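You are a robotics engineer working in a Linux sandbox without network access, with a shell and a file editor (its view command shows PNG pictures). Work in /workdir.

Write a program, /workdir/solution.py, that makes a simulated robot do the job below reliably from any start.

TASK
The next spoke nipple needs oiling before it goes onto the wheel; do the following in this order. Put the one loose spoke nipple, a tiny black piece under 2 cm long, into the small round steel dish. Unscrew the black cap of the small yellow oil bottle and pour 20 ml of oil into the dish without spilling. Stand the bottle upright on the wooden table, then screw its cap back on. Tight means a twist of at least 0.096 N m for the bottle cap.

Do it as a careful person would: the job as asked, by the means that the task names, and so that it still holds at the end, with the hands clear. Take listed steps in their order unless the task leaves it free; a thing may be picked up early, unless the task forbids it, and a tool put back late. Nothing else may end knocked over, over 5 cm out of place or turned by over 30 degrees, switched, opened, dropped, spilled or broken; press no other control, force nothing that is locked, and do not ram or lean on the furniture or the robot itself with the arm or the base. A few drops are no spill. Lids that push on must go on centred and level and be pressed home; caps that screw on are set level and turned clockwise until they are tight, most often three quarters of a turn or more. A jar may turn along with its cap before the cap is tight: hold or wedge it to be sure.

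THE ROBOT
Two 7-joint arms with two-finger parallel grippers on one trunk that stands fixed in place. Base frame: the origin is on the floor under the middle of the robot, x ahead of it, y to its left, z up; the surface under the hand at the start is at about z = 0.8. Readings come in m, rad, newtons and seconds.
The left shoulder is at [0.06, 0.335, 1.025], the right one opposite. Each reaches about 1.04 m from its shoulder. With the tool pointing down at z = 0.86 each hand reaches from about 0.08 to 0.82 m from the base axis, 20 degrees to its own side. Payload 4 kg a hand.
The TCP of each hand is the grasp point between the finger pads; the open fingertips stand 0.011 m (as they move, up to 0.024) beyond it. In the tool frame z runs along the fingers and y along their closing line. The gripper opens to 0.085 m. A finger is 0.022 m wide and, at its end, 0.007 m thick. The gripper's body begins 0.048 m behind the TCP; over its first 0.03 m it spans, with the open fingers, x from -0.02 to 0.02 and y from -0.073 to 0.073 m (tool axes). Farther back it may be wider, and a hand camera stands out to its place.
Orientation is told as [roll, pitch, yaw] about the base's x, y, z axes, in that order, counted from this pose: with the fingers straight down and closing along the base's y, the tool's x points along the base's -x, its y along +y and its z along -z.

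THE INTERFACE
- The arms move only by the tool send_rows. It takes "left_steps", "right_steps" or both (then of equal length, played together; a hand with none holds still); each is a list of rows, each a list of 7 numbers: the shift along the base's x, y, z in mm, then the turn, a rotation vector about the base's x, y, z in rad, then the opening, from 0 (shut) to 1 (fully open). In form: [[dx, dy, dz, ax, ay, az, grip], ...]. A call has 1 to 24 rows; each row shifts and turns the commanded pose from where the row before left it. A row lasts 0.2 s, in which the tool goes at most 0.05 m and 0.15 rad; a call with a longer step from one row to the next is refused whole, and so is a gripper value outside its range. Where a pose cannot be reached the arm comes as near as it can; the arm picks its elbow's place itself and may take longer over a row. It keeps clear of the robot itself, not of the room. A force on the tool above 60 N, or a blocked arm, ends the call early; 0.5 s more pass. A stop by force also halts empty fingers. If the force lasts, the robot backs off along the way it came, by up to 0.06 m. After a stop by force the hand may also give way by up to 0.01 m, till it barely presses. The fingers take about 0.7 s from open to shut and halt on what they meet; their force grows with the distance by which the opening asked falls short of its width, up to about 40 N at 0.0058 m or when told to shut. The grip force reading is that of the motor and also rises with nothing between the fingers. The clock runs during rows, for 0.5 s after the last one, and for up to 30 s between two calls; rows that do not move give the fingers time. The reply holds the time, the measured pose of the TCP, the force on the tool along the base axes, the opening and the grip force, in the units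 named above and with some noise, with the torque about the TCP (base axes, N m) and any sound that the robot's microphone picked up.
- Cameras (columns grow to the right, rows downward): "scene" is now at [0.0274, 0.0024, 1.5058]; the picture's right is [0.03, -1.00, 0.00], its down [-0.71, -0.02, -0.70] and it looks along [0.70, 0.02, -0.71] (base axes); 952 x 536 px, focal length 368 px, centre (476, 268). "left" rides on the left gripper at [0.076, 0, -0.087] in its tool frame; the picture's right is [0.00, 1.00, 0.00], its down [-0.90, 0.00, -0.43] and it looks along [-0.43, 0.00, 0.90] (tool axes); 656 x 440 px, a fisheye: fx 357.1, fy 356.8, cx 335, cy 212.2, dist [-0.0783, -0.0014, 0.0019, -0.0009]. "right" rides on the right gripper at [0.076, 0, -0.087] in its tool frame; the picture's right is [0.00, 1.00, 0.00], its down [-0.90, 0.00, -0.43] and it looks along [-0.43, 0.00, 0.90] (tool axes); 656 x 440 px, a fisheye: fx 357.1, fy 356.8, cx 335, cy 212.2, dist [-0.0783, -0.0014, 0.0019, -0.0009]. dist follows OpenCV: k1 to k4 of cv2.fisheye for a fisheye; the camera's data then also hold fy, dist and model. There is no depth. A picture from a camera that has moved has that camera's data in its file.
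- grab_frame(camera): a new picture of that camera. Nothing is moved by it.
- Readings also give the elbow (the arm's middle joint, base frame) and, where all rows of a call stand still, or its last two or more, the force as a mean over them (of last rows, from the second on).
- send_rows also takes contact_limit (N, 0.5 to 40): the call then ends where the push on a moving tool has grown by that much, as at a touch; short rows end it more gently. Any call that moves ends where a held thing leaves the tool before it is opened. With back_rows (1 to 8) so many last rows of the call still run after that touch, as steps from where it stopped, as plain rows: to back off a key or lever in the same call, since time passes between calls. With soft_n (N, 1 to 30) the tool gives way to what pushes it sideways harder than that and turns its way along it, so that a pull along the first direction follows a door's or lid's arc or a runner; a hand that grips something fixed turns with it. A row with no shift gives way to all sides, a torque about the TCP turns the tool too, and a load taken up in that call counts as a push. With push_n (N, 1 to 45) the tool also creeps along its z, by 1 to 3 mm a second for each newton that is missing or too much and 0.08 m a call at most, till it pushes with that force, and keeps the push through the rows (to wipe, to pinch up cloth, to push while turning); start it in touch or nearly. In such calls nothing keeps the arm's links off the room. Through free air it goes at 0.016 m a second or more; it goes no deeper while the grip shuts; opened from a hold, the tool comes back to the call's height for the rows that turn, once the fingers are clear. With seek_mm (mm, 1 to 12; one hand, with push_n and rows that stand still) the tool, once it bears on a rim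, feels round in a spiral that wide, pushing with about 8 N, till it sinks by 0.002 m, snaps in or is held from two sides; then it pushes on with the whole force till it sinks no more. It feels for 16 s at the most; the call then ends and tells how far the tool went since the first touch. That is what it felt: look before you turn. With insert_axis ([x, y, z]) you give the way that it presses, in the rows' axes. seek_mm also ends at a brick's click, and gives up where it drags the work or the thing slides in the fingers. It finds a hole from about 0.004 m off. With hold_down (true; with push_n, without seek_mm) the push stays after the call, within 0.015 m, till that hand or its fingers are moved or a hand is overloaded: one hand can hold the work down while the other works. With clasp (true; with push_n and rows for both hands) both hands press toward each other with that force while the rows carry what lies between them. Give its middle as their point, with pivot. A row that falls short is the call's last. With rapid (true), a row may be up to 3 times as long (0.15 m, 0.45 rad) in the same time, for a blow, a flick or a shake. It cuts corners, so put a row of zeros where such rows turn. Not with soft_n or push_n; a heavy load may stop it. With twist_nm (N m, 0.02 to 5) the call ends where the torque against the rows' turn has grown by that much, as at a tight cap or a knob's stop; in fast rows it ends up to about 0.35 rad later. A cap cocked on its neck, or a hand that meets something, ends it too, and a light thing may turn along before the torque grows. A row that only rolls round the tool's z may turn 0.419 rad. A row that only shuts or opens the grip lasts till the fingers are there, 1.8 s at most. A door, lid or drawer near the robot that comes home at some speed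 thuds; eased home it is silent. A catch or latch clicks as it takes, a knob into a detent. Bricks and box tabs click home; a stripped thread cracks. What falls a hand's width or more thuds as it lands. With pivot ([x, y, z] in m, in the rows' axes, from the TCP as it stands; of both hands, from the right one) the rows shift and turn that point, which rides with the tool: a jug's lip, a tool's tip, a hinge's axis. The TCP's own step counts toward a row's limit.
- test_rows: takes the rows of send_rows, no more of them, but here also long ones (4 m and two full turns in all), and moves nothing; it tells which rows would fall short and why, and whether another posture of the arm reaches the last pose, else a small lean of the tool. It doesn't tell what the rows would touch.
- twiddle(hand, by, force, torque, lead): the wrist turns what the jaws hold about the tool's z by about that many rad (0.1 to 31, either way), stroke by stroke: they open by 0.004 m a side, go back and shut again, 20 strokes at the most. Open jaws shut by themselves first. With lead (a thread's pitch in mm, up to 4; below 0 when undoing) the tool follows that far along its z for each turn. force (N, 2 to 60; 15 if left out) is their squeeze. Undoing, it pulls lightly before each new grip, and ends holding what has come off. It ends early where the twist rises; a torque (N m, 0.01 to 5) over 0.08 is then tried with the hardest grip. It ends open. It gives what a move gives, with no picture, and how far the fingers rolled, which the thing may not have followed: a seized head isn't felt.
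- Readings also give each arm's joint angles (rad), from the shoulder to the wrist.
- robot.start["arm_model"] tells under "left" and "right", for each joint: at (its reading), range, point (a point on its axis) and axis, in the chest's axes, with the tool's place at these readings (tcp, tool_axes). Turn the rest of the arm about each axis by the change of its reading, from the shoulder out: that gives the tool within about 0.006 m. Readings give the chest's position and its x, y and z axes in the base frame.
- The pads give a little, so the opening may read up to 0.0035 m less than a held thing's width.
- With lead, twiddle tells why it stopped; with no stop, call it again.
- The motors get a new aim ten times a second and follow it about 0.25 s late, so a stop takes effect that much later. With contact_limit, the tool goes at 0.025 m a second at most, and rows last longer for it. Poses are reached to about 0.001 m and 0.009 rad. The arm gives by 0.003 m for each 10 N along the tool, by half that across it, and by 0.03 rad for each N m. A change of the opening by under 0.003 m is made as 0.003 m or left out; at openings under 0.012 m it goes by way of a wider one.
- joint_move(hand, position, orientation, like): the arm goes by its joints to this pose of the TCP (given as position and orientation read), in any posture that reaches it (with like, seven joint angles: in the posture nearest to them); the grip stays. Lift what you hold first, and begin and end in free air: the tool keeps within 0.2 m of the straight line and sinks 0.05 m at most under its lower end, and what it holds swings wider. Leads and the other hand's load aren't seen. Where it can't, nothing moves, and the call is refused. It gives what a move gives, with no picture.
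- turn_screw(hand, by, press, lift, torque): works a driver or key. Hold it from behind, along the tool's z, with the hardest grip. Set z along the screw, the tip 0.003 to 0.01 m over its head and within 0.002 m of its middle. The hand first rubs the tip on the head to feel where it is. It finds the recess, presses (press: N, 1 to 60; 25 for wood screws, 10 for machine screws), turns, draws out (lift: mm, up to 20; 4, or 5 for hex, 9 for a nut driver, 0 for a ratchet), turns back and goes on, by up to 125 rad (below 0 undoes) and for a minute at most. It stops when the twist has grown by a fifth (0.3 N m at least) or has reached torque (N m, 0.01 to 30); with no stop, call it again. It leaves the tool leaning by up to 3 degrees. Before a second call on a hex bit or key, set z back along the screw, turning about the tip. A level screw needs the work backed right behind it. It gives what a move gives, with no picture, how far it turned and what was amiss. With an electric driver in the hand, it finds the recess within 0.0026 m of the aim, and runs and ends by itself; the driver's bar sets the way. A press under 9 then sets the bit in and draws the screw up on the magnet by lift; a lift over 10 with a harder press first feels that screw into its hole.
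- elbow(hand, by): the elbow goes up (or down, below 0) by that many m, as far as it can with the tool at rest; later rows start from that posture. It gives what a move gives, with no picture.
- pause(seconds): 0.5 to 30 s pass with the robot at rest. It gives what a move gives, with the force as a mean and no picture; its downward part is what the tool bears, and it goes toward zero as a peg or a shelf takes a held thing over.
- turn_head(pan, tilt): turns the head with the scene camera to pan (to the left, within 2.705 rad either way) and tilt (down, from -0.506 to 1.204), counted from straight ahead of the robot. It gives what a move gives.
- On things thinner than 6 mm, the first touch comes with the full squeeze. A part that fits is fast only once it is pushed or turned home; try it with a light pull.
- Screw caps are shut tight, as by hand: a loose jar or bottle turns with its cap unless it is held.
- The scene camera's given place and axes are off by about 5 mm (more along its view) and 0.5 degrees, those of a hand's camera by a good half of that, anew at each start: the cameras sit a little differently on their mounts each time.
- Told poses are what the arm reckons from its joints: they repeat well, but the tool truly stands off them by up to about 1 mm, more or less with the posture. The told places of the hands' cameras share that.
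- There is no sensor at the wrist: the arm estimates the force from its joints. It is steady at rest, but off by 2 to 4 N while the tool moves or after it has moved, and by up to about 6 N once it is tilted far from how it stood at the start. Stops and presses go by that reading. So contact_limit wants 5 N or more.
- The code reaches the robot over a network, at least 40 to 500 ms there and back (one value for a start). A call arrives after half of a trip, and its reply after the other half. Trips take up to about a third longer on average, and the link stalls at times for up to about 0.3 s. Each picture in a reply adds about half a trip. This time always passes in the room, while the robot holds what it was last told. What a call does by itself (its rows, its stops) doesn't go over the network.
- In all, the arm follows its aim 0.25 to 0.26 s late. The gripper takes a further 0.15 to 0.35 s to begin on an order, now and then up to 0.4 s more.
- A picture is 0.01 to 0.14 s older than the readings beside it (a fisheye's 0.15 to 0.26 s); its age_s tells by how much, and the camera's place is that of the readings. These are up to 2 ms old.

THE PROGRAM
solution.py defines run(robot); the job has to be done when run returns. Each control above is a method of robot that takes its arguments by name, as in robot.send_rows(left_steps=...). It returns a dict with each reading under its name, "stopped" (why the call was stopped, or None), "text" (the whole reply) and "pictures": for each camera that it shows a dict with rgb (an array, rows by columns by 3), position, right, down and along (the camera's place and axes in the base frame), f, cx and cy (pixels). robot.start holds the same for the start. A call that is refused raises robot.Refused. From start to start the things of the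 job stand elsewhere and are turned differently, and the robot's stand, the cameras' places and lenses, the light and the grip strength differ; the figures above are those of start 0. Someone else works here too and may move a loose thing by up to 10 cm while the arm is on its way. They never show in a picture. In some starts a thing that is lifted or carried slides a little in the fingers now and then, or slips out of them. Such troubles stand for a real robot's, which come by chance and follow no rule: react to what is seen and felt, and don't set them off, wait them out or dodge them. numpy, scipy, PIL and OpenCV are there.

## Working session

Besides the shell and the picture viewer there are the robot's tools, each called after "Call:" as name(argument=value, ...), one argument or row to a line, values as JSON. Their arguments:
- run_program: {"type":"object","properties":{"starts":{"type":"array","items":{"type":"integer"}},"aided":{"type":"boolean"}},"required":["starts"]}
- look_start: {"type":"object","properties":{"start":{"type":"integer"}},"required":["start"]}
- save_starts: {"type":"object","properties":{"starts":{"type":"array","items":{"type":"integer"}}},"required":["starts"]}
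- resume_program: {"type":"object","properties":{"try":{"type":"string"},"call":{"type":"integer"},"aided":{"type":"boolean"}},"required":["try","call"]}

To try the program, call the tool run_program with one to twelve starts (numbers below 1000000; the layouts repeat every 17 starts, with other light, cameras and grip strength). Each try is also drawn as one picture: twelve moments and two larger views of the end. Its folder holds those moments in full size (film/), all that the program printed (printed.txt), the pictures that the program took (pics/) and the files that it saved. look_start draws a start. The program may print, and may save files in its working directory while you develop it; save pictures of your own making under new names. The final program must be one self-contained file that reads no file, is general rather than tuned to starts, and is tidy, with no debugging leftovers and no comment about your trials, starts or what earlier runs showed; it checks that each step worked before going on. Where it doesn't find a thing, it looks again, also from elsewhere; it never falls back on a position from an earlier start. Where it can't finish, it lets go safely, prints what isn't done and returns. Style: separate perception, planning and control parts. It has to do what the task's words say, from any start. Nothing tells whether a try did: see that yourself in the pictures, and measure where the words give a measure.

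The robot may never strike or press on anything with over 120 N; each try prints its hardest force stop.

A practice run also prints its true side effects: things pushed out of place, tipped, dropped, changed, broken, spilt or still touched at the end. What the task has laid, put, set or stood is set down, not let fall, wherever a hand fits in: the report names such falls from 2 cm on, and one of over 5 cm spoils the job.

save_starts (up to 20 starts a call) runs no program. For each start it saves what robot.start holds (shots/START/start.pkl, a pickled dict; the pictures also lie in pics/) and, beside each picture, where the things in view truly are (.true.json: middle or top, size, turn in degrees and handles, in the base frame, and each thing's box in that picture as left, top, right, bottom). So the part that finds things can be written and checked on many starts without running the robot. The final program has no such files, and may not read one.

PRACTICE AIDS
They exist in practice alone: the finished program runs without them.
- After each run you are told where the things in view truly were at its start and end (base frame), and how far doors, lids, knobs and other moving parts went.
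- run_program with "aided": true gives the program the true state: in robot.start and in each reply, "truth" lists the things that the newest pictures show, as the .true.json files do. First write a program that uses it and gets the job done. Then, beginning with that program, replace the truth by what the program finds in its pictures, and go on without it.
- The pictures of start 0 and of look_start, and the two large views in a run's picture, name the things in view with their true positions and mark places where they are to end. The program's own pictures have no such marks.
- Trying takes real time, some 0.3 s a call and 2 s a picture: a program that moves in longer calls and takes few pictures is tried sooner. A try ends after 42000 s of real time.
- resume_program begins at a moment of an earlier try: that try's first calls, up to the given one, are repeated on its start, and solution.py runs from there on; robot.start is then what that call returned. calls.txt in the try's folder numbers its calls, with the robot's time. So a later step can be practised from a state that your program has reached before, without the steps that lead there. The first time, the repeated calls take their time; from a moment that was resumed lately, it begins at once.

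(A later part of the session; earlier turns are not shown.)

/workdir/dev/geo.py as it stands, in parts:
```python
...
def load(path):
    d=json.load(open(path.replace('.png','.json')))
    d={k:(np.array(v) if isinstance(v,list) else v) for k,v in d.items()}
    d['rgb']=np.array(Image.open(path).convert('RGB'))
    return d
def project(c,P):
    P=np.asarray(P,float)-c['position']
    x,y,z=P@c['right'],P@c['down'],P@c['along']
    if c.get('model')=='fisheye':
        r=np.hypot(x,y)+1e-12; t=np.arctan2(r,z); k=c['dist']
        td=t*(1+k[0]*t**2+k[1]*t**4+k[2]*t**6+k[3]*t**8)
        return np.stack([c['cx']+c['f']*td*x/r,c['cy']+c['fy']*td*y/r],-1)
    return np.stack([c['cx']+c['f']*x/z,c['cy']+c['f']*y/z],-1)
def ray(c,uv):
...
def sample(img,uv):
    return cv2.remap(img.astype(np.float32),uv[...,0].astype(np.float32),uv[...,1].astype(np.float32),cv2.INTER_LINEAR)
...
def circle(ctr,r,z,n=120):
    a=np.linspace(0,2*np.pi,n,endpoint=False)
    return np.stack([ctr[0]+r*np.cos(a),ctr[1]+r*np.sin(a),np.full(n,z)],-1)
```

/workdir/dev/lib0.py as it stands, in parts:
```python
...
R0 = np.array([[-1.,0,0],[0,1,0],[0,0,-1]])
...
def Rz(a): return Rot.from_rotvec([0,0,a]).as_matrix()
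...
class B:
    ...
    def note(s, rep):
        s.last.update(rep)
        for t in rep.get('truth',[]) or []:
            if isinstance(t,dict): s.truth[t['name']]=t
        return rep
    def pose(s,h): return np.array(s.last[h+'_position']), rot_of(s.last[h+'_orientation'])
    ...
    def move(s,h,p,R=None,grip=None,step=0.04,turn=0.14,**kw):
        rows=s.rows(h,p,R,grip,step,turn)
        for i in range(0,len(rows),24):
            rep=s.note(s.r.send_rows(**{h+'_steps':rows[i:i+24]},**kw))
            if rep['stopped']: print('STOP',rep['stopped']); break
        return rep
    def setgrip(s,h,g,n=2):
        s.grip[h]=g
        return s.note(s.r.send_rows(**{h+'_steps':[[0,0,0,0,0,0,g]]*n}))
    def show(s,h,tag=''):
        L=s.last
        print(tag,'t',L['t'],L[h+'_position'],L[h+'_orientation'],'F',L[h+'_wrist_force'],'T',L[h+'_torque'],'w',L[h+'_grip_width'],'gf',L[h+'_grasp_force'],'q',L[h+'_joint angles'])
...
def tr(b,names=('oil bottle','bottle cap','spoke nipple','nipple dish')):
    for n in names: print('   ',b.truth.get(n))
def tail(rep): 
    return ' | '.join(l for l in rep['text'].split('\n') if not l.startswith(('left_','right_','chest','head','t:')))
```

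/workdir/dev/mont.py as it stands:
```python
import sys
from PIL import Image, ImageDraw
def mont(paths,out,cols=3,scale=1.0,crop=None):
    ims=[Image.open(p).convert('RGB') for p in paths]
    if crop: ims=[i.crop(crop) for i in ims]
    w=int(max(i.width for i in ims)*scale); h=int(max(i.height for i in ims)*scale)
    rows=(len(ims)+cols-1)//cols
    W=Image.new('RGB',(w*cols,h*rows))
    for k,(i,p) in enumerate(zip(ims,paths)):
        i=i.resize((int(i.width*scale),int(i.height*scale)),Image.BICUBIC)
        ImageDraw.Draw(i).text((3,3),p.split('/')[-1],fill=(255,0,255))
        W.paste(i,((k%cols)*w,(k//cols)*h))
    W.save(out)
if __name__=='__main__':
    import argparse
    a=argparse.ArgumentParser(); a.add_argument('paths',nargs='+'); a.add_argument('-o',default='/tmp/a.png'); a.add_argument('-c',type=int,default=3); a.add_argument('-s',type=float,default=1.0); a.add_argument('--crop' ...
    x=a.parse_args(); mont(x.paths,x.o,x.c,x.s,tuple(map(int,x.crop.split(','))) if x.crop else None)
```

View /tmp/a.png

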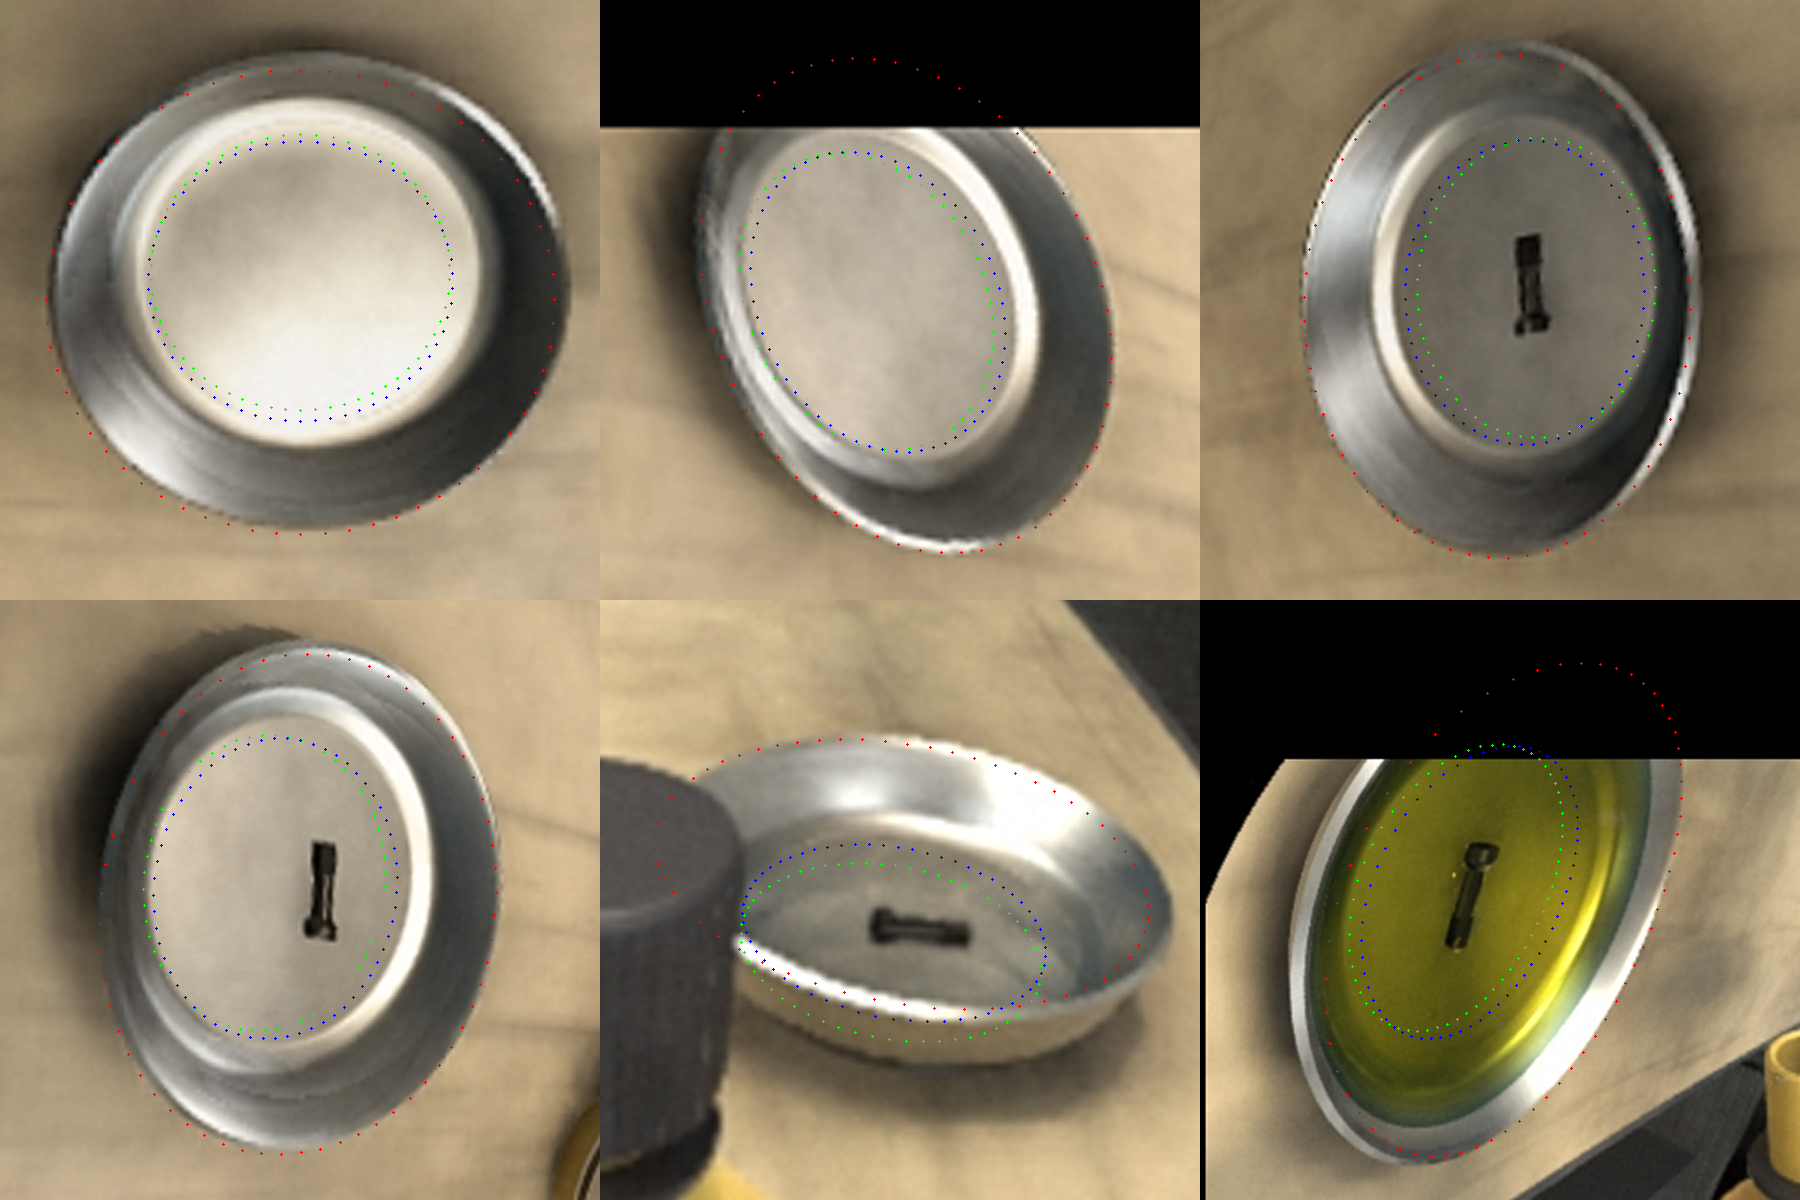

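```bash
cd /workdir/dev && cat > /tmp/t.py <<'EOF'
import sys; sys.path.insert(0,'/workdir/dev')
from geo import *
from scipy.optimize import least_squares
from scipy.ndimage import gaussian_filter1d
R='/workdir/runs/'
def edges(c,img,ctr,r,z,w,sign=None,n=180):
    a=np.linspace(0,2*np.pi,n,endpoint=False); rr=r+np.linspace(-w,w,81)
    P=np.stack([ctr[0]+np.cos(a)[:,None]*rr,ctr[1]+np.sin(a)[:,None]*rr,np.full((n,81),z)],-1)
    uv=project(c,P); S=sample(img,uv)
    if S.ndim==2: S=S[...,None]
    g=gaussian_filter1d(S,0.0003/(w/40),axis=1,order=1)
    m=np.linalg.norm(g,axis=-1) if sign is None else sign*g[...,0]
    k=m.argmax(1); ok=(k>2)&(k<78)
    U=uv[np.arange(n),k]; ok&=(U[:,0]>1)&(U[:,0]<654)&(U[:,1]>1)&(U[:,1]<438)
    return U[ok],m.max(1)[ok]
def hit(c,U,z):
    d=ray(c,U); return c['position']+d*((z-c['position'][2])/d[:,2])[:,None]
def fit_rim(c,D,r=0.0415):
    x=np.array([*D,0.821]); f=c['rgb'].astype(np.float32)+5; L=np.log(f)
    img=np.dstack([L.mean(2),4*(L[...,0]-L[...,2])])
    for w in (0.005,0.002,0.0015):
        U,m=edges(c,img,x,r,x[2],w)
        s=least_squares(lambda x:np.linalg.norm(hit(c,U,x[2])[:,:2]-x[:2],axis=1)-r,x,loss='cauchy',f_scale=0.0002,x_scale=0.001); x=s.x
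    return x,np.median(np.abs(s.fun))
def fit_in(c,img,x,r,dz,sign,ws=(0.003,0.0015,0.001)):
    y=np.array([r,dz])
    for w in ws:
        U,m=edges(c,img,x,y[0],x[2]-y[1],w,sign)
        s=least_squares(lambda y:np.linalg.norm(hit(c,U,x[2]-y[1])[:,:2]-x[:2],axis=1)-y[0],y,loss='cauchy',f_scale=0.0002,x_scale=0.001); y=s.x
    return y*1000,np.median(np.abs(s.fun))*1000
if __name__=='__main__':
    D=np.array([0.424,-0.035])
    for p in ['002_start2/pics/025_right.png','002_start2/pics/002_right.png','003_start2/pics/018_right.png','004_start2/pics/039_right.png','004_start2/pics/045_right.png','005_start2/pics/056_right.png']:
        c=load(R+p); x,e=fit_rim(c,D); g=np.log(c['rgb'].astype(np.float32).mean(2)+5)
        print(p,x.round(4),round(e*1000,3),'floor in',fit_in(c,g,x,0.028,0.016,1,(0.002,0.0015,0.001)),'fillet out',fit_in(c,g,x,0.032,0.014,-1,(0.002,0.0015,0.001)))
    ref=c; Lr=np.log(ref['rgb'].astype(np.float32)+3); T=[]
    for k,r0,d0 in (('103',0.029,0.015),('106',0.032,0.012),('110',0.034,0.009),('113',0.036,0.007),('119',0.036,0.007)):
        c=load(R+f'005_start2/pics/{k}_right.png'); L=np.log(c['rgb'].astype(np.float32)+3)
        y=(L[...,1]-L[...,2])-(Lr[...,1]-Lr[...,2])
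        print(k,fit_in(c,np.minimum(y,0.35),x,r0,d0,-1), 'tint',np.median(sample(y,project(c,circle(x,0.015,0.806))[None])))
        T.append(cv2.resize(cv2.applyColorMap(np.clip(y*300+40,0,255).astype(np.uint8),cv2.COLORMAP_TURBO)[40:240,460:,::-1],None,fx=1.9,fy=1.9))
    Image.fromarray(np.hstack(T)).save('/tmp/a.png')
    c=load(R+'005_start2/pics/116_left.png'); x,e=fit_rim(c,D+[-0.001,-0.003]); L=np.log(c['rgb'].astype(np.float32)+3); print(x,e,fit_in(c,np.minimum(L[...,1]-L[...,2],0.3),x,0.036,0.007,-1))
EOF
cp /tmp/t.py fitdish.py; python3 /tmp/t.py
```

```text
002_start2/pics/025_right.png [ 0.4218 -0.0336  0.8205] 0.295 floor in (array([27.38910485, 14.97643952]), np.float64(0.31421745118660055)) fillet out (array([31.9152704 , 10.89391418]), np.float64(0.2216734031067931))
002_start2/pics/002_right.png [ 0.423  -0.0352  0.8199] 0.226 floor in (array([28.53978985, 12.57249658]), np.float64(0.1664544629623524)) fillet out (array([32.4602209 , 10.50315212]), np.float64(0.16712383757622878))
003_start2/pics/018_right.png [ 0.4238 -0.0343  0.8182] 0.209 floor in (array([28.43579986, 14.72252003]), np.float64(0.10785024961397494)) fillet out (array([32.86452237, 12.8951531 ]), np.float64(0.29329581117593095))
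004_start2/pics/039_right.png [ 0.4226 -0.0379  0.8167] 0.147 floor in (array([27.54908733, 12.52024992]), np.float64(0.18387444836440692)) fillet out (array([33.28693701, 13.85669884]), np.float64(0.2764865960822177))
004_start2/pics/045_right.png [ 0.4223 -0.0325  0.8232] 0.199 floor in (array([27.82165782, 16.47279133]), np.float64(0.3277347572133681)) fillet out (array([32.16471428, 10.88169008]), np.float64(0.3329428185360958))
005_start2/pics/056_right.png [ 0.4222 -0.035   0.8213] 0.187 floor in (array([29.20803839, 14.09881073]), np.float64(0.19079157998785554)) fillet out (array([32.74734157, 11.25474937]), np.float64(0.2607018929741828))
103 (array([29.96755706, 12.58403324]), np.float64(0.2729561604031105)) tint 0.46997637
106 (array([33.20995439,  8.56930552]), np.float64(0.25033488852663904)) tint 0.706666
110 (array([35.1251904 ,  6.17079122]), np.float64(0.2735033257161776)) tint 1.0443447
113 (array([36.26609566,  3.4220468 ]), np.float64(0.16562108771470824)) tint 1.2710481
119 (array([36.22036736,  4.2081272 ]), np.float64(0.27801931500360044)) tint 1.429819
[ 0.42422359 -0.03614862  0.81982107] 0.000301218367822393 (array([40.05536444,  7.09913144]), np.float64(0.06381700451553451))
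```

View /tmp/a.png

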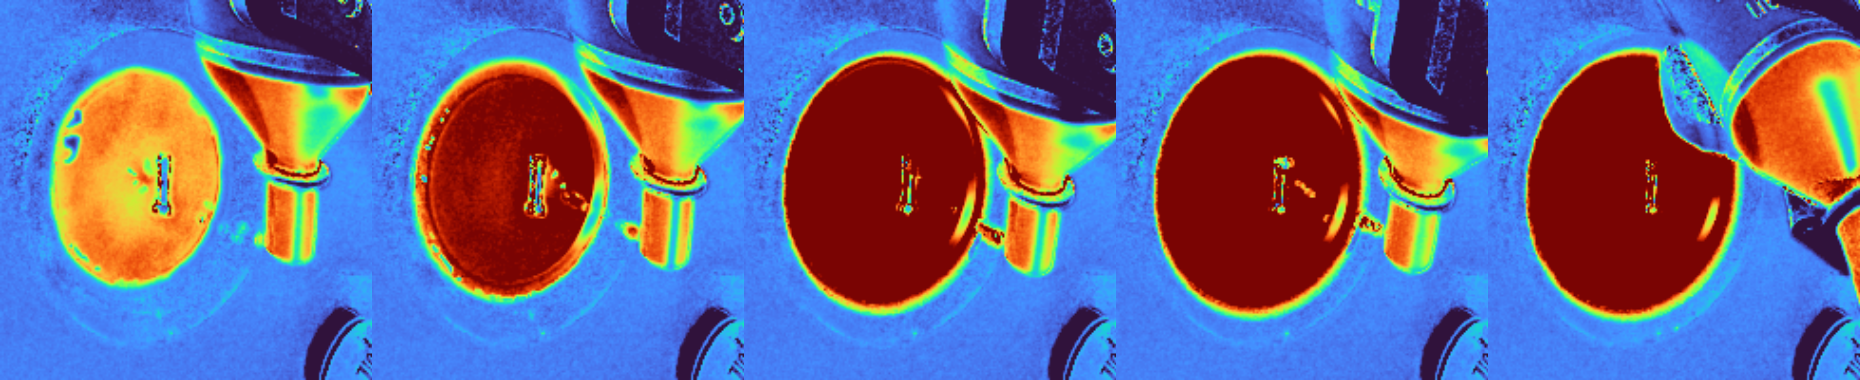

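```bash
cd /workdir/dev && cat > /tmp/t.py <<'EOF'
import sys; sys.path.insert(0,'/workdir/dev')
from geo import *
def tri(obs):
    A=np.zeros((3,3)); b=np.zeros(3)
    for c,uv in obs:
        d=ray(c,uv); M=np.eye(3)-np.outer(d,d); A+=M; b+=M@c['position']
    return np.linalg.solve(A,b)
s=load('/workdir/shots/0/pics/000_scene.png'); r=load('/workdir/shots/0/pics/000_right.png')
print(tri([(s,(795,303)),(r,(22,262))]))
def big(c,z):
    X,Y=np.meshgrid(np.arange(1.2,0.1,-0.0015),np.arange(0.9,-1.1,-0.0015),indexing='ij')
    im=sample(c['rgb'],project(c,np.stack([X,Y,np.full_like(X,z)],-1))).astype(np.uint8)
    for x in np.arange(0.2,1.2,0.1):
        for y in np.arange(-1.0,0.9,0.1): cv2.circle(im,(int((0.9-y)/0.0015),int((1.2-x)/0.0015)),2,(255,0,255),-1)
    for x in np.arange(0.2,1.2,0.2): cv2.putText(im,'%.1f'%x,(2,int((1.2-x)/0.0015)),0,0.5,(0,255,0))
    for y in np.arange(-1.0,0.9,0.2): cv2.putText(im,'%.1f'%y,(int((0.9-y)/0.0015),15),0,0.5,(0,255,0))
    return im
Image.fromarray(big(load('/workdir/shots/2/pics/000_scene.png'),0.8)).save('/tmp/a.png')
EOF
python3 /tmp/t.py
```

```text
[ 0.5584994  -0.67871102  0.88460195]
```

View /tmp/a.png

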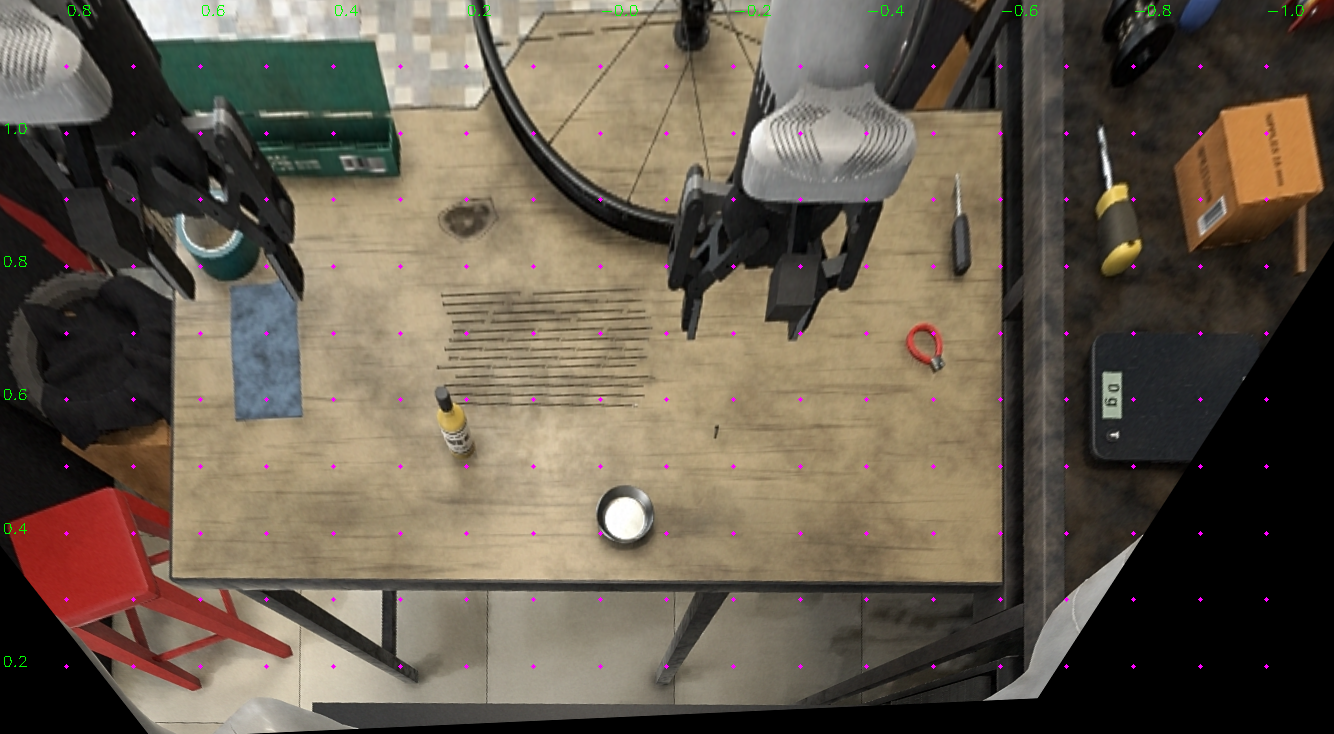

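```bash
cd /workdir/dev && cat >> lib0.py <<'EOF'
def weigh(b,C,S=(0.52,-0.75)):
    robot=b.r
    b.move('right',[C[0],C[1],0.95],R0,grip=0.4,step=0.02)
    b.move('right',[C[0],C[1],0.906],R0,step=0.01)
    b.setgrip('right',0); b.show('right','cap')
    b.move('right',[C[0],C[1],0.95],R0,step=0.01)
    b.move('right',[0.45,-0.1,1.05],R0,step=0.02)
    rep=b.move('right',[0.45,-0.6,1.05],R0,step=0.03); print(tail(rep))
    rep=b.move('right',[S[0],S[1],1.03],R0,step=0.02); print(tail(rep)); b.show('right','over scale')
    b.note(robot.grab_frame(camera='right'))
    rep=b.move('right',[S[0],S[1],0.94],R0,step=0.004,contact_limit=5); b.show('right','on scale')
    b.setgrip('right',0.6); b.note(robot.pause(seconds=2))
    b.note(robot.grab_frame(camera='right'))
EOF
cat > e5.py <<'EOF'
def run(robot):
    b=B(robot); b.grip={'left':0,'right':0}
    p,R=b.pose('right')
    b.move('right',p+[0,0,0.02],step=0.01)
    b.note(robot.grab_frame(camera='left'))
    b.note(robot.grab_frame(camera='right'))
    b.move('right',p+[0,0,0.008],R0,step=0.01); b.show('right','above')
    b.note(robot.grab_frame(camera='left'))
    b.note(robot.grab_frame(camera='right'))
    rep=b.move('right',p+[0,0,-0.012],R0,step=0.001,contact_limit=6); b.show('right','down'); b.show('left')
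    b.note(robot.grab_frame(camera='left')); tr(b,['oil bottle','bottle cap'])
    rep=b.note(robot.twiddle(hand='right',by=12,force=20,torque=0.15,lead=2.5)); print(tail(rep)); b.show('right'); b.show('left')
    b.note(robot.grab_frame(camera='left')); tr(b,['oil bottle','bottle cap'])
    b.grip['right']=0.4
    p,R=b.pose('right'); b.move('right',p+[0,0,0.045],step=0.01)
    b.note(robot.grab_frame(camera='left')); tr(b,['oil bottle','bottle cap'])
    b.setgrip('left',1)
    p,R=b.pose('left'); b.move('left',p-0.12*R[:,2],step=0.02)
    weigh(b,b.truth['bottle cap']['centre'])
EOF
cat lib0.py e5.py > ../solution.py
```

```text
(no output)
```

Call:
resume_program(
  try="004_start2",
  call=39,
  aided=true,
)

```text
start 2: the program ran to its end; ended at 170 s after 27 calls; force stops 0; side effects: none; picture: runs/006_start2/film.png
truly, at the start (base frame, m): spoke nipple middle [0.557, -0.171, 0.803], turned -91.0 degrees; nipple dish middle [0.424, -0.035, 0.811], turned -44.0 degrees; oil bottle middle [0.534, 0.206, 0.846], turned -78.0 degrees; lacing table top [0.69, 0.02, 0.8], turned -90.0 degrees; bottle cap middle [0.534, 0.206, 0.888], turned -78.0 degrees; spoke middle [0.598, 0.094, 0.802], turned 176.0 degrees; spoke middle [0.612, 0.084, 0.802], turned 4.0 degrees; spoke middle [0.639, 0.068, 0.802], turned 4.0 degrees; spoke middle [0.626, 0.085, 0.802], turned 177.0 degrees; spoke middle [0.667, 0.079, 0.802], turned 4.0 degrees; spoke middle [0.654, 0.097, 0.802], turned 5.0 degrees; spoke middle [0.681, 0.086, 0.802], turned 177.0 degrees; shop rag middle [0.675, 0.502, 0.801], its own corners [[0.571, 0.544, 0.801], [0.572, 0.544, 0.803], [0.771, 0.553, 0.802], [0.77, 0.555, 0.801]], 52% lying open; spoke middle [0.695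, 0.078, 0.802], turned 177.0 degrees; spoke middle [0.71, 0.072, 0.802], turned 178.0 degrees; spoke middle [0.724, 0.074, 0.802], turned 178.0 degrees
truly, at the end (base frame, m): spoke nipple middle [0.424, -0.03, 0.81], turned -95.0 degrees; nipple dish middle [0.424, -0.035, 0.811], turned -44.0 degrees; oil bottle middle [0.478, -0.679, 0.926], turned -81.0 degrees; lacing table top [0.69, 0.02, 0.8], turned -90.0 degrees; bottle cap middle [0.471, -0.681, 0.968], turned 58.0 degrees; spoke middle [0.598, 0.094, 0.802], turned 176.0 degrees; kitchen scale middle [0.55, -0.76, 0.869], turned 180.0 degrees; spoke middle [0.612, 0.084, 0.802], turned 4.0 degrees; spoke middle [0.626, 0.085, 0.802], turned 177.0 degrees; spoke middle [0.654, 0.097, 0.802], turned 5.0 degrees; spoke middle [0.639, 0.068, 0.802], turned 4.0 degrees; spoke middle [0.667, 0.079, 0.802], turned 4.0 degrees; spoke middle [0.681, 0.086, 0.802], turned 177.0 degrees; spoke middle [0.695, 0.078, 0.802], turned 177.0 degrees; large sprocket middle [0.28, -0.73, 0.861], turned -90.0 degrees; spoke middle [0.71, 0.072, 0.802], turned 178.0 degrees
truly, parts that move: kitchen scale tare button slides from 0 (shut) to 2 (open) mm: -0 at the start, -0 to -0 on the way, -0 at the end
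nded pose now lies on the row's line, as far along as the tool got
down t 92.1 [0.4809, 0.0879, 0.9175] [0.003, -0.002, 0.005] F [0.2, 1.7, 0.7] T [-0.3, -0.03, 0.07] w 0.0172 gf 33.4 q [0.513, 0.85, -0.599, 1.103, 0.452, 1.307, 2.087]
 t 92.1 [0.4798, 0.0936, 0.8421] [0.002, 1.309, 1.569] F [3.9, -0.3, 0.1] T [0.56, 0.03, -0.44] w 0.037 gf 32.1 q [-0.81, 1.504, -1.1, 1.873, -0.23, 0.517, 2.068]
    {'name': 'oil bottle', 'centre': [0.48, 0.089, 0.847], 'size': [0.038, 0.038, 0.093], 'yaw': -78.0, 'tilt': 0, 'foot_top_z': [0.8, 0.893]}
    {'name': 'bottle cap', 'centre': [0.481, 0.088, 0.901], 'size': [0.018, 0.018, 0.016], 'yaw': -78.0, 'tilt': 1, 'foot_top_z': [0.893, 0.909]}
fingers rolled: 9.687 | strokes: 5 | stopped: the twist at the wrist rose to the torque asked for
 t 136.0 [0.4807, 0.0885, 0.9128] [0.002, -0.014, -2.745] F [-0.4, 1.1, 0.1] T [-0.37, -0.23, -0.06] w 0.0264 gf 0.0 q [0.761, 0.792, -0.037, 1.098, 0.024, 1.265, -0.4]
 t 136.0 [0.4798, 0.0938, 0.8421] [0.002, 1.307, 1.571] F [3.1, -1.1, 0.9] T [0.59, 0.05, -0.38] w 0.037 gf 32.3 q [-0.81, 1.503, -1.1, 1.873, -0.23, 0.517, 2.066]
    {'name': 'oil bottle', 'centre': [0.48, 0.089, 0.847], 'size': [0.038, 0.038, 0.093], 'yaw': -78.0, 'tilt': 0, 'foot_top_z': [0.8, 0.893]}
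    {'name': 'bottle cap', 'centre': [0.48, 0.089, 0.889], 'size': [0.018, 0.018, 0.016], 'yaw': 60.0, 'tilt': 0, 'foot_top_z': [0.881, 0.897]}
    {'name': 'oil bottle', 'centre': [0.48, 0.089, 0.847], 'size': [0.038, 0.038, 0.093], 'yaw': -78.0, 'tilt': 0, 'foot_top_z': [0.8, 0.893]}
    {'name': 'bottle cap', 'centre': [0.48, 0.089, 0.889], 'size': [0.018, 0.018, 0.016], 'yaw': 60.0, 'tilt': 0, 'foot_top_z': [0.881, 0.897]}
cap t 150.0 [0.4802, 0.0889, 0.9064] [-0.003, 0.002, 0.0] F [-0.1, 0.4, 0.7] T [-0.35, -0.22, 0.01] w 0.0175 gf 32.6 q [0.503, 0.874, -0.63, 1.11, 0.489, 1.3, 2.058]
right joints allow a turn about the tool's z of: [6.283, -0.175]
right hand out of reach, approached as far as the arm can: row 5 (row 5: joint 6, 7 at its end (1 is at the shoulder); short by 0.021 m and 0.017 rad) | right joints allow a turn about the tool's z of: [6.283, 0.0]
over scale t 161.8 [0.4805, -0.6649, 1.0396] [-0.003, -0.007, -0.01] F [-0.2, 0.7, -0.6] T [-0.19, -0.24, 0.1] w 0.0175 gf 32.9 q [-1.15, 1.162, -1.927, 1.093, 1.342, 2.049, 3.058]
on scale t 165.0 [0.485, -0.6756, 1.0214] [-0.012, -0.012, -0.016] F [-1.5, 1.0, -1.0] T [-0.39, -0.38, 0.11] w 0.0175 gf 32.1 q [-1.148, 1.216, -1.96, 1.108, 1.412, 2.053, 3.058]
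```

```bash
cd /workdir; python3 dev/mont.py $(ls runs/006_start2/pics/*.png | tail -9) -s 0.9 -c 3
```

```text
(no output)
```

View /tmp/a.png

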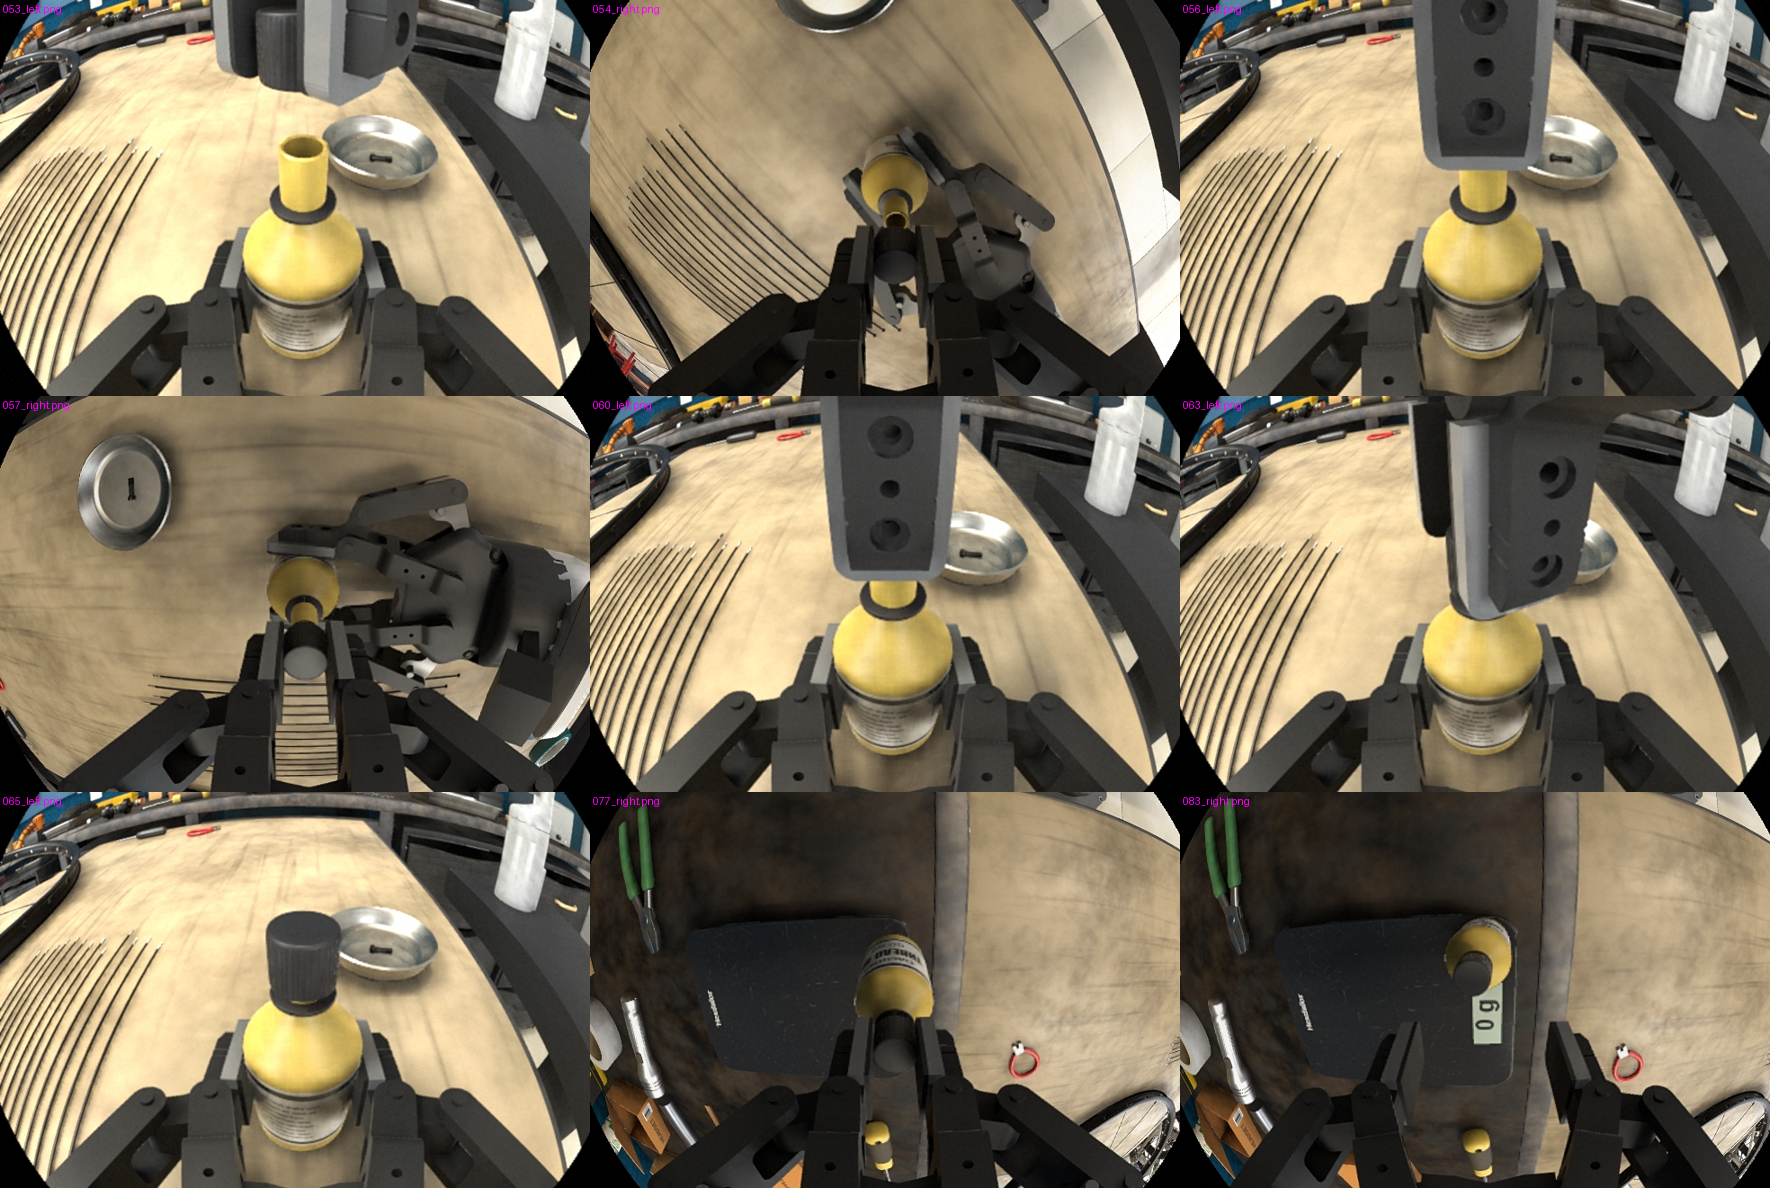

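```bash
cd /workdir/dev && sed -n 39,66p ../runs/006_start2/calls.txt | tr '\n' ';' && cat >> lib0.py <<'EOF'
def weigh(b,C,S=(0.53,-0.745)):
    robot=b.r; Rw=Rz(-1.2)@R0
    b.move('right',[C[0],C[1],0.95],R0,grip=0.4,step=0.02)
    b.move('right',[C[0],C[1],0.906],R0,step=0.01)
    b.setgrip('right',0); b.show('right','cap')
    b.move('right',[C[0],C[1],0.95],R0,step=0.01)
    b.move('right',[0.48,-0.1,1.02],Rw,step=0.02)
    rep=b.move('right',[0.48,-0.6,1.02],Rw,step=0.04); print(tail(rep))
    rep=b.move('right',[S[0],S[1],1.0],Rw,step=0.02); print(tail(rep)); b.show('right','over scale')
    rep=b.move('right',[S[0],S[1],0.96],Rw,step=0.003,contact_limit=5); b.show('right','on scale'); print(tail(rep))
    if not rep['stopped']: return
    b.setgrip('right',0.6); b.note(robot.pause(seconds=2))
    b.move('right',[S[0],S[1]+0.03,1.03],Rw,step=0.02)
    b.note(robot.grab_frame(camera='right'))
EOF
cat > e6.py <<'EOF'
def run(robot):
    b=B(robot); b.grip={'left':0,'right':0.4}
    for tq in (0.15,0.25,0.45):
        p,R=b.pose('right')
        b.move('right',[0.480,0.089,0.9065],step=0.005)
        rep=b.note(robot.twiddle(hand='right',by=2,force=30,torque=tq,lead=2.5)); print(tq,tail(rep)); b.show('right')
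        b.note(robot.grab_frame(camera='left')); tr(b,['oil bottle','bottle cap'])
    p,R=b.pose('right'); b.move('right',p+[0,0,0.045],step=0.01)
    b.setgrip('left',1)
    p,R=b.pose('left'); b.move('left',p-0.12*R[:,2],step=0.02)
    p,R=b.pose('right'); b.show('right')
    yaw=b.last['right_orientation'][2]; yaw=yaw-2*np.pi if yaw>1.2 else yaw
    n=int(abs(yaw)/0.4)+1
    b.note(robot.send_rows(right_steps=[[0,0,0,0,0,-yaw/n,0.4]]*n))
    weigh(b,b.truth['bottle cap']['centre'])
EOF
cat lib0.py e6.py > ../solution.py
```

```text
39 85.1 s twiddle;40 86.4 s send_rows;41 86.5 s grab_frame;42 86.8 s grab_frame;43 89.0 s send_rows;44 89.1 s grab_frame;45 89.4 s grab_frame;46 92.1 s send_rows;47 92.3 s grab_frame;48 136.0 s twiddle;49 136.1 s grab_frame;50 137.9 s send_rows;51 138.1 s grab_frame;52 140.0 s send_rows;53 141.9 s send_rows;54 146.6 s send_rows;55 148.3 s send_rows;56 150.0 s send_rows;57 151.7 s send_rows;58 154.5 s send_rows;59 159.4 s send_rows;60 161.8 s send_rows;61 161.9 s grab_frame;62 163.5 s send_rows;63 165.0 s send_rows;64 166.7 s send_rows;65 169.3 s pause;66 169.5 s grab_frame;
```

Call:
resume_program(
  try="006_start2",
  call=48,
  aided=true,
)

```text
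start 2: the program ran to its end; ended at 207 s after 25 calls; force stops 0; side effects: none; picture: runs/007_start2/film.png
truly, at the start (base frame, m): spoke nipple middle [0.557, -0.171, 0.803], turned -91.0 degrees; nipple dish middle [0.424, -0.035, 0.811], turned -44.0 degrees; oil bottle middle [0.534, 0.206, 0.846], turned -78.0 degrees; lacing table top [0.69, 0.02, 0.8], turned -90.0 degrees; bottle cap middle [0.534, 0.206, 0.888], turned -78.0 degrees; spoke middle [0.598, 0.094, 0.802], turned 176.0 degrees; spoke middle [0.612, 0.084, 0.802], turned 4.0 degrees; spoke middle [0.639, 0.068, 0.802], turned 4.0 degrees; spoke middle [0.626, 0.085, 0.802], turned 177.0 degrees; spoke middle [0.667, 0.079, 0.802], turned 4.0 degrees; spoke middle [0.654, 0.097, 0.802], turned 5.0 degrees; spoke middle [0.681, 0.086, 0.802], turned 177.0 degrees; shop rag middle [0.675, 0.502, 0.801], its own corners [[0.571, 0.544, 0.801], [0.572, 0.544, 0.803], [0.771, 0.553, 0.802], [0.77, 0.555, 0.801]], 52% lying open; spoke middle [0.695, 0.078, 0.802], turned 177.0 degrees; spoke middle [0.71, 0.072, 0.802], turned 178.0 degrees; spoke middle [0.724, 0.074, 0.802], turned 178.0 degrees
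truly, at the end (base frame, m): nipple dish middle [0.424, -0.035, 0.811], turned -44.0 degrees; oil bottle middle [0.53, -0.744, 0.924], turned -147.0 degrees; lacing table top [0.69, 0.02, 0.8], turned -90.0 degrees; bottle cap middle [0.53, -0.744, 0.966], turned -11.0 degrees; kitchen scale tare button middle [0.495, -0.674, 0.879], slid to -0.0 (shut 0.0, open 0.002); kitchen scale middle [0.55, -0.76, 0.869], turned 180.0 degrees; spoke middle [0.598, 0.094, 0.802], turned 176.0 degrees; spoke middle [0.612, 0.084, 0.802], turned 4.0 degrees; spoke middle [0.626, 0.085, 0.802], turned 177.0 degrees; spoke middle [0.654, 0.097, 0.802], turned 5.0 degrees; spoke middle [0.639, 0.068, 0.802], turned 4.0 degrees; spoke middle [0.667, 0.079, 0.802], turned 4.0 degrees; spoke middle [0.681, 0.086, 0.802], turned 177.0 degrees; spoke middle [0.695, 0.078, 0.802], turned 177.0 degrees; spoke middle [0.71, 0.072, 0.802], turned 178.0 degrees; spoke middle [0.724, 0.074, 0.802], turned 178.0 degrees
truly, parts that move: kitchen scale tare button slides from 0 (shut) to 2 (open) mm: -0 at the start, -0 to -0 on the way, -0 at the end
 'size': [0.038, 0.038, 0.093], 'yaw': -78.0, 'tilt': 0, 'foot_top_z': [0.8, 0.893]}
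    {'name': 'bottle cap', 'centre': [0.48, 0.089, 0.889], 'size': [0.018, 0.018, 0.016], 'yaw': 60.0, 'tilt': 0, 'foot_top_z': [0.881, 0.897]}
0.25 fingers rolled: 0.035 | strokes: 2 | stopped: the twist at the wrist rose to the torque asked for
 t 162.8 [0.4794, 0.0889, 0.9066] [0.0, -0.016, -2.955] F [0.0, 0.7, -0.5] T [-0.13, -0.18, 0.1] w 0.0277 gf 0.1 q [0.782, 0.794, 0.009, 1.114, -0.014, 1.248, -0.585]
    {'name': 'oil bottle', 'centre': [0.48, 0.089, 0.847], 'size': [0.038, 0.038, 0.093], 'yaw': -78.0, 'tilt': 0, 'foot_top_z': [0.8, 0.893]}
    {'name': 'bottle cap', 'centre': [0.48, 0.089, 0.889], 'size': [0.018, 0.018, 0.016], 'yaw': 59.0, 'tilt': 0, 'foot_top_z': [0.881, 0.897]}
0.45 fingers rolled: 2.007 | strokes: 2
 t 173.3 [0.48, 0.0904, 0.9068] [0.011, 0.007, 1.335] F [-0.1, 0.9, -0.1] T [-0.19, -0.22, -0.03] w 0.0264 gf 0.1 q [0.986, 0.815, 0.44, 1.121, -0.333, 1.283, -2.381]
    {'name': 'oil bottle', 'centre': [0.48, 0.089, 0.847], 'size': [0.038, 0.038, 0.093], 'yaw': -78.0, 'tilt': 0, 'foot_top_z': [0.8, 0.893]}
    {'name': 'bottle cap', 'centre': [0.48, 0.089, 0.889], 'size': [0.018, 0.018, 0.016], 'yaw': 58.0, 'tilt': 0, 'foot_top_z': [0.881, 0.897]}
 t 178.8 [0.4793, 0.09, 0.9518] [0.011, 0.007, 1.334] F [-0.5, 1.3, 0.1] T [-0.34, -0.29, -0.08] w 0.0343 gf 0.1 q [0.983, 0.778, 0.449, 1.044, -0.319, 1.393, -2.398]
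cap t 188.0 [0.4803, 0.0895, 0.9059] [-0.002, -0.004, 0.003] F [0.4, 0.2, -0.1] T [-0.2, 0.0, 0.22] w 0.0175 gf 32.9 q [0.349, 1.054, -1.162, 1.105, 0.934, 1.485, 1.829]
right joints allow a turn about the tool's z of: [5.585, -1.396]
right joints allow a turn about the tool's z of: [5.76, -0.698]
over scale t 198.2 [0.5305, -0.744, 1.0001] [0.004, 0.002, -1.199] F [-2.3, 1.7, -0.1] T [-0.56, -0.51, -0.07] w 0.0175 gf 32.7 q [-1.009, 1.012, -1.115, 0.702, 0.878, 1.735, 2.323]
STOP stopped in row 9 (right hand): the force on the tool changed by as much as was asked; the commanded pose now lies on the row's line, as far along as the tool got
on scale t 200.6 [0.5306, -0.7449, 0.9841] [0.004, 0.0, -1.199] F [-0.5, 0.8, 1.4] T [-0.31, -0.26, 0.12] w 0.0175 gf 32.6 q [-1.025, 1.021, -1.108, 0.747, 0.874, 1.693, 2.307]
right joints allow a turn about the tool's z of: [5.76, -0.698] | stopped in row 9 (right hand): the force on the tool changed by as much as was asked; the commanded pose now lies on the row's line, as far along as the tool got
```

```bash
cd /workdir; d=$(ls -d runs/* | tail -1); cut -c1-220 $d/printed.txt | head -16;  python3 dev/mont.py $(ls $d/pics/*.png | tail -2) -s 0.9 -c 2
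```

```text
0.15 fingers rolled: 0.035 | strokes: 2 | stopped: the twist at the wrist rose to the torque asked for
 t 149.1 [0.4805, 0.089, 0.9066] [0.002, -0.014, -2.796] F [-1.9, 1.5, 0.2] T [-0.38, -0.46, 0.17] w 0.0264 gf 0.1 q [0.766, 0.798, -0.026, 1.108, 0.016, 1.25, -0.443]
    {'name': 'oil bottle', 'centre': [0.48, 0.089, 0.847], 'size': [0.038, 0.038, 0.093], 'yaw': -78.0, 'tilt': 0, 'foot_top_z': [0.8, 0.893]}
    {'name': 'bottle cap', 'centre': [0.48, 0.089, 0.889], 'size': [0.018, 0.018, 0.016], 'yaw': 60.0, 'tilt': 0, 'foot_top_z': [0.881, 0.897]}
0.25 fingers rolled: 0.035 | strokes: 2 | stopped: the twist at the wrist rose to the torque asked for
 t 162.8 [0.4794, 0.0889, 0.9066] [0.0, -0.016, -2.955] F [0.0, 0.7, -0.5] T [-0.13, -0.18, 0.1] w 0.0277 gf 0.1 q [0.782, 0.794, 0.009, 1.114, -0.014, 1.248, -0.585]
    {'name': 'oil bottle', 'centre': [0.48, 0.089, 0.847], 'size': [0.038, 0.038, 0.093], 'yaw': -78.0, 'tilt': 0, 'foot_top_z': [0.8, 0.893]}
    {'name': 'bottle cap', 'centre': [0.48, 0.089, 0.889], 'size': [0.018, 0.018, 0.016], 'yaw': 59.0, 'tilt': 0, 'foot_top_z': [0.881, 0.897]}
0.45 fingers rolled: 2.007 | strokes: 2
 t 173.3 [0.48, 0.0904, 0.9068] [0.011, 0.007, 1.335] F [-0.1, 0.9, -0.1] T [-0.19, -0.22, -0.03] w 0.0264 gf 0.1 q [0.986, 0.815, 0.44, 1.121, -0.333, 1.283, -2.381]
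    {'name': 'oil bottle', 'centre': [0.48, 0.089, 0.847], 'size': [0.038, 0.038, 0.093], 'yaw': -78.0, 'tilt': 0, 'foot_top_z': [0.8, 0.893]}
    {'name': 'bottle cap', 'centre': [0.48, 0.089, 0.889], 'size': [0.018, 0.018, 0.016], 'yaw': 58.0, 'tilt': 0, 'foot_top_z': [0.881, 0.897]}
 t 178.8 [0.4793, 0.09, 0.9518] [0.011, 0.007, 1.334] F [-0.5, 1.3, 0.1] T [-0.34, -0.29, -0.08] w 0.0343 gf 0.1 q [0.983, 0.778, 0.449, 1.044, -0.319, 1.393, -2.398]
cap t 188.0 [0.4803, 0.0895, 0.9059] [-0.002, -0.004, 0.003] F [0.4, 0.2, -0.1] T [-0.2, 0.0, 0.22] w 0.0175 gf 32.9 q [0.349, 1.054, -1.162, 1.105, 0.934, 1.485, 1.829]
right joints allow a turn about the tool's z of: [5.585, -1.396]
right joints allow a turn about the tool's z of: [5.76, -0.698]
```

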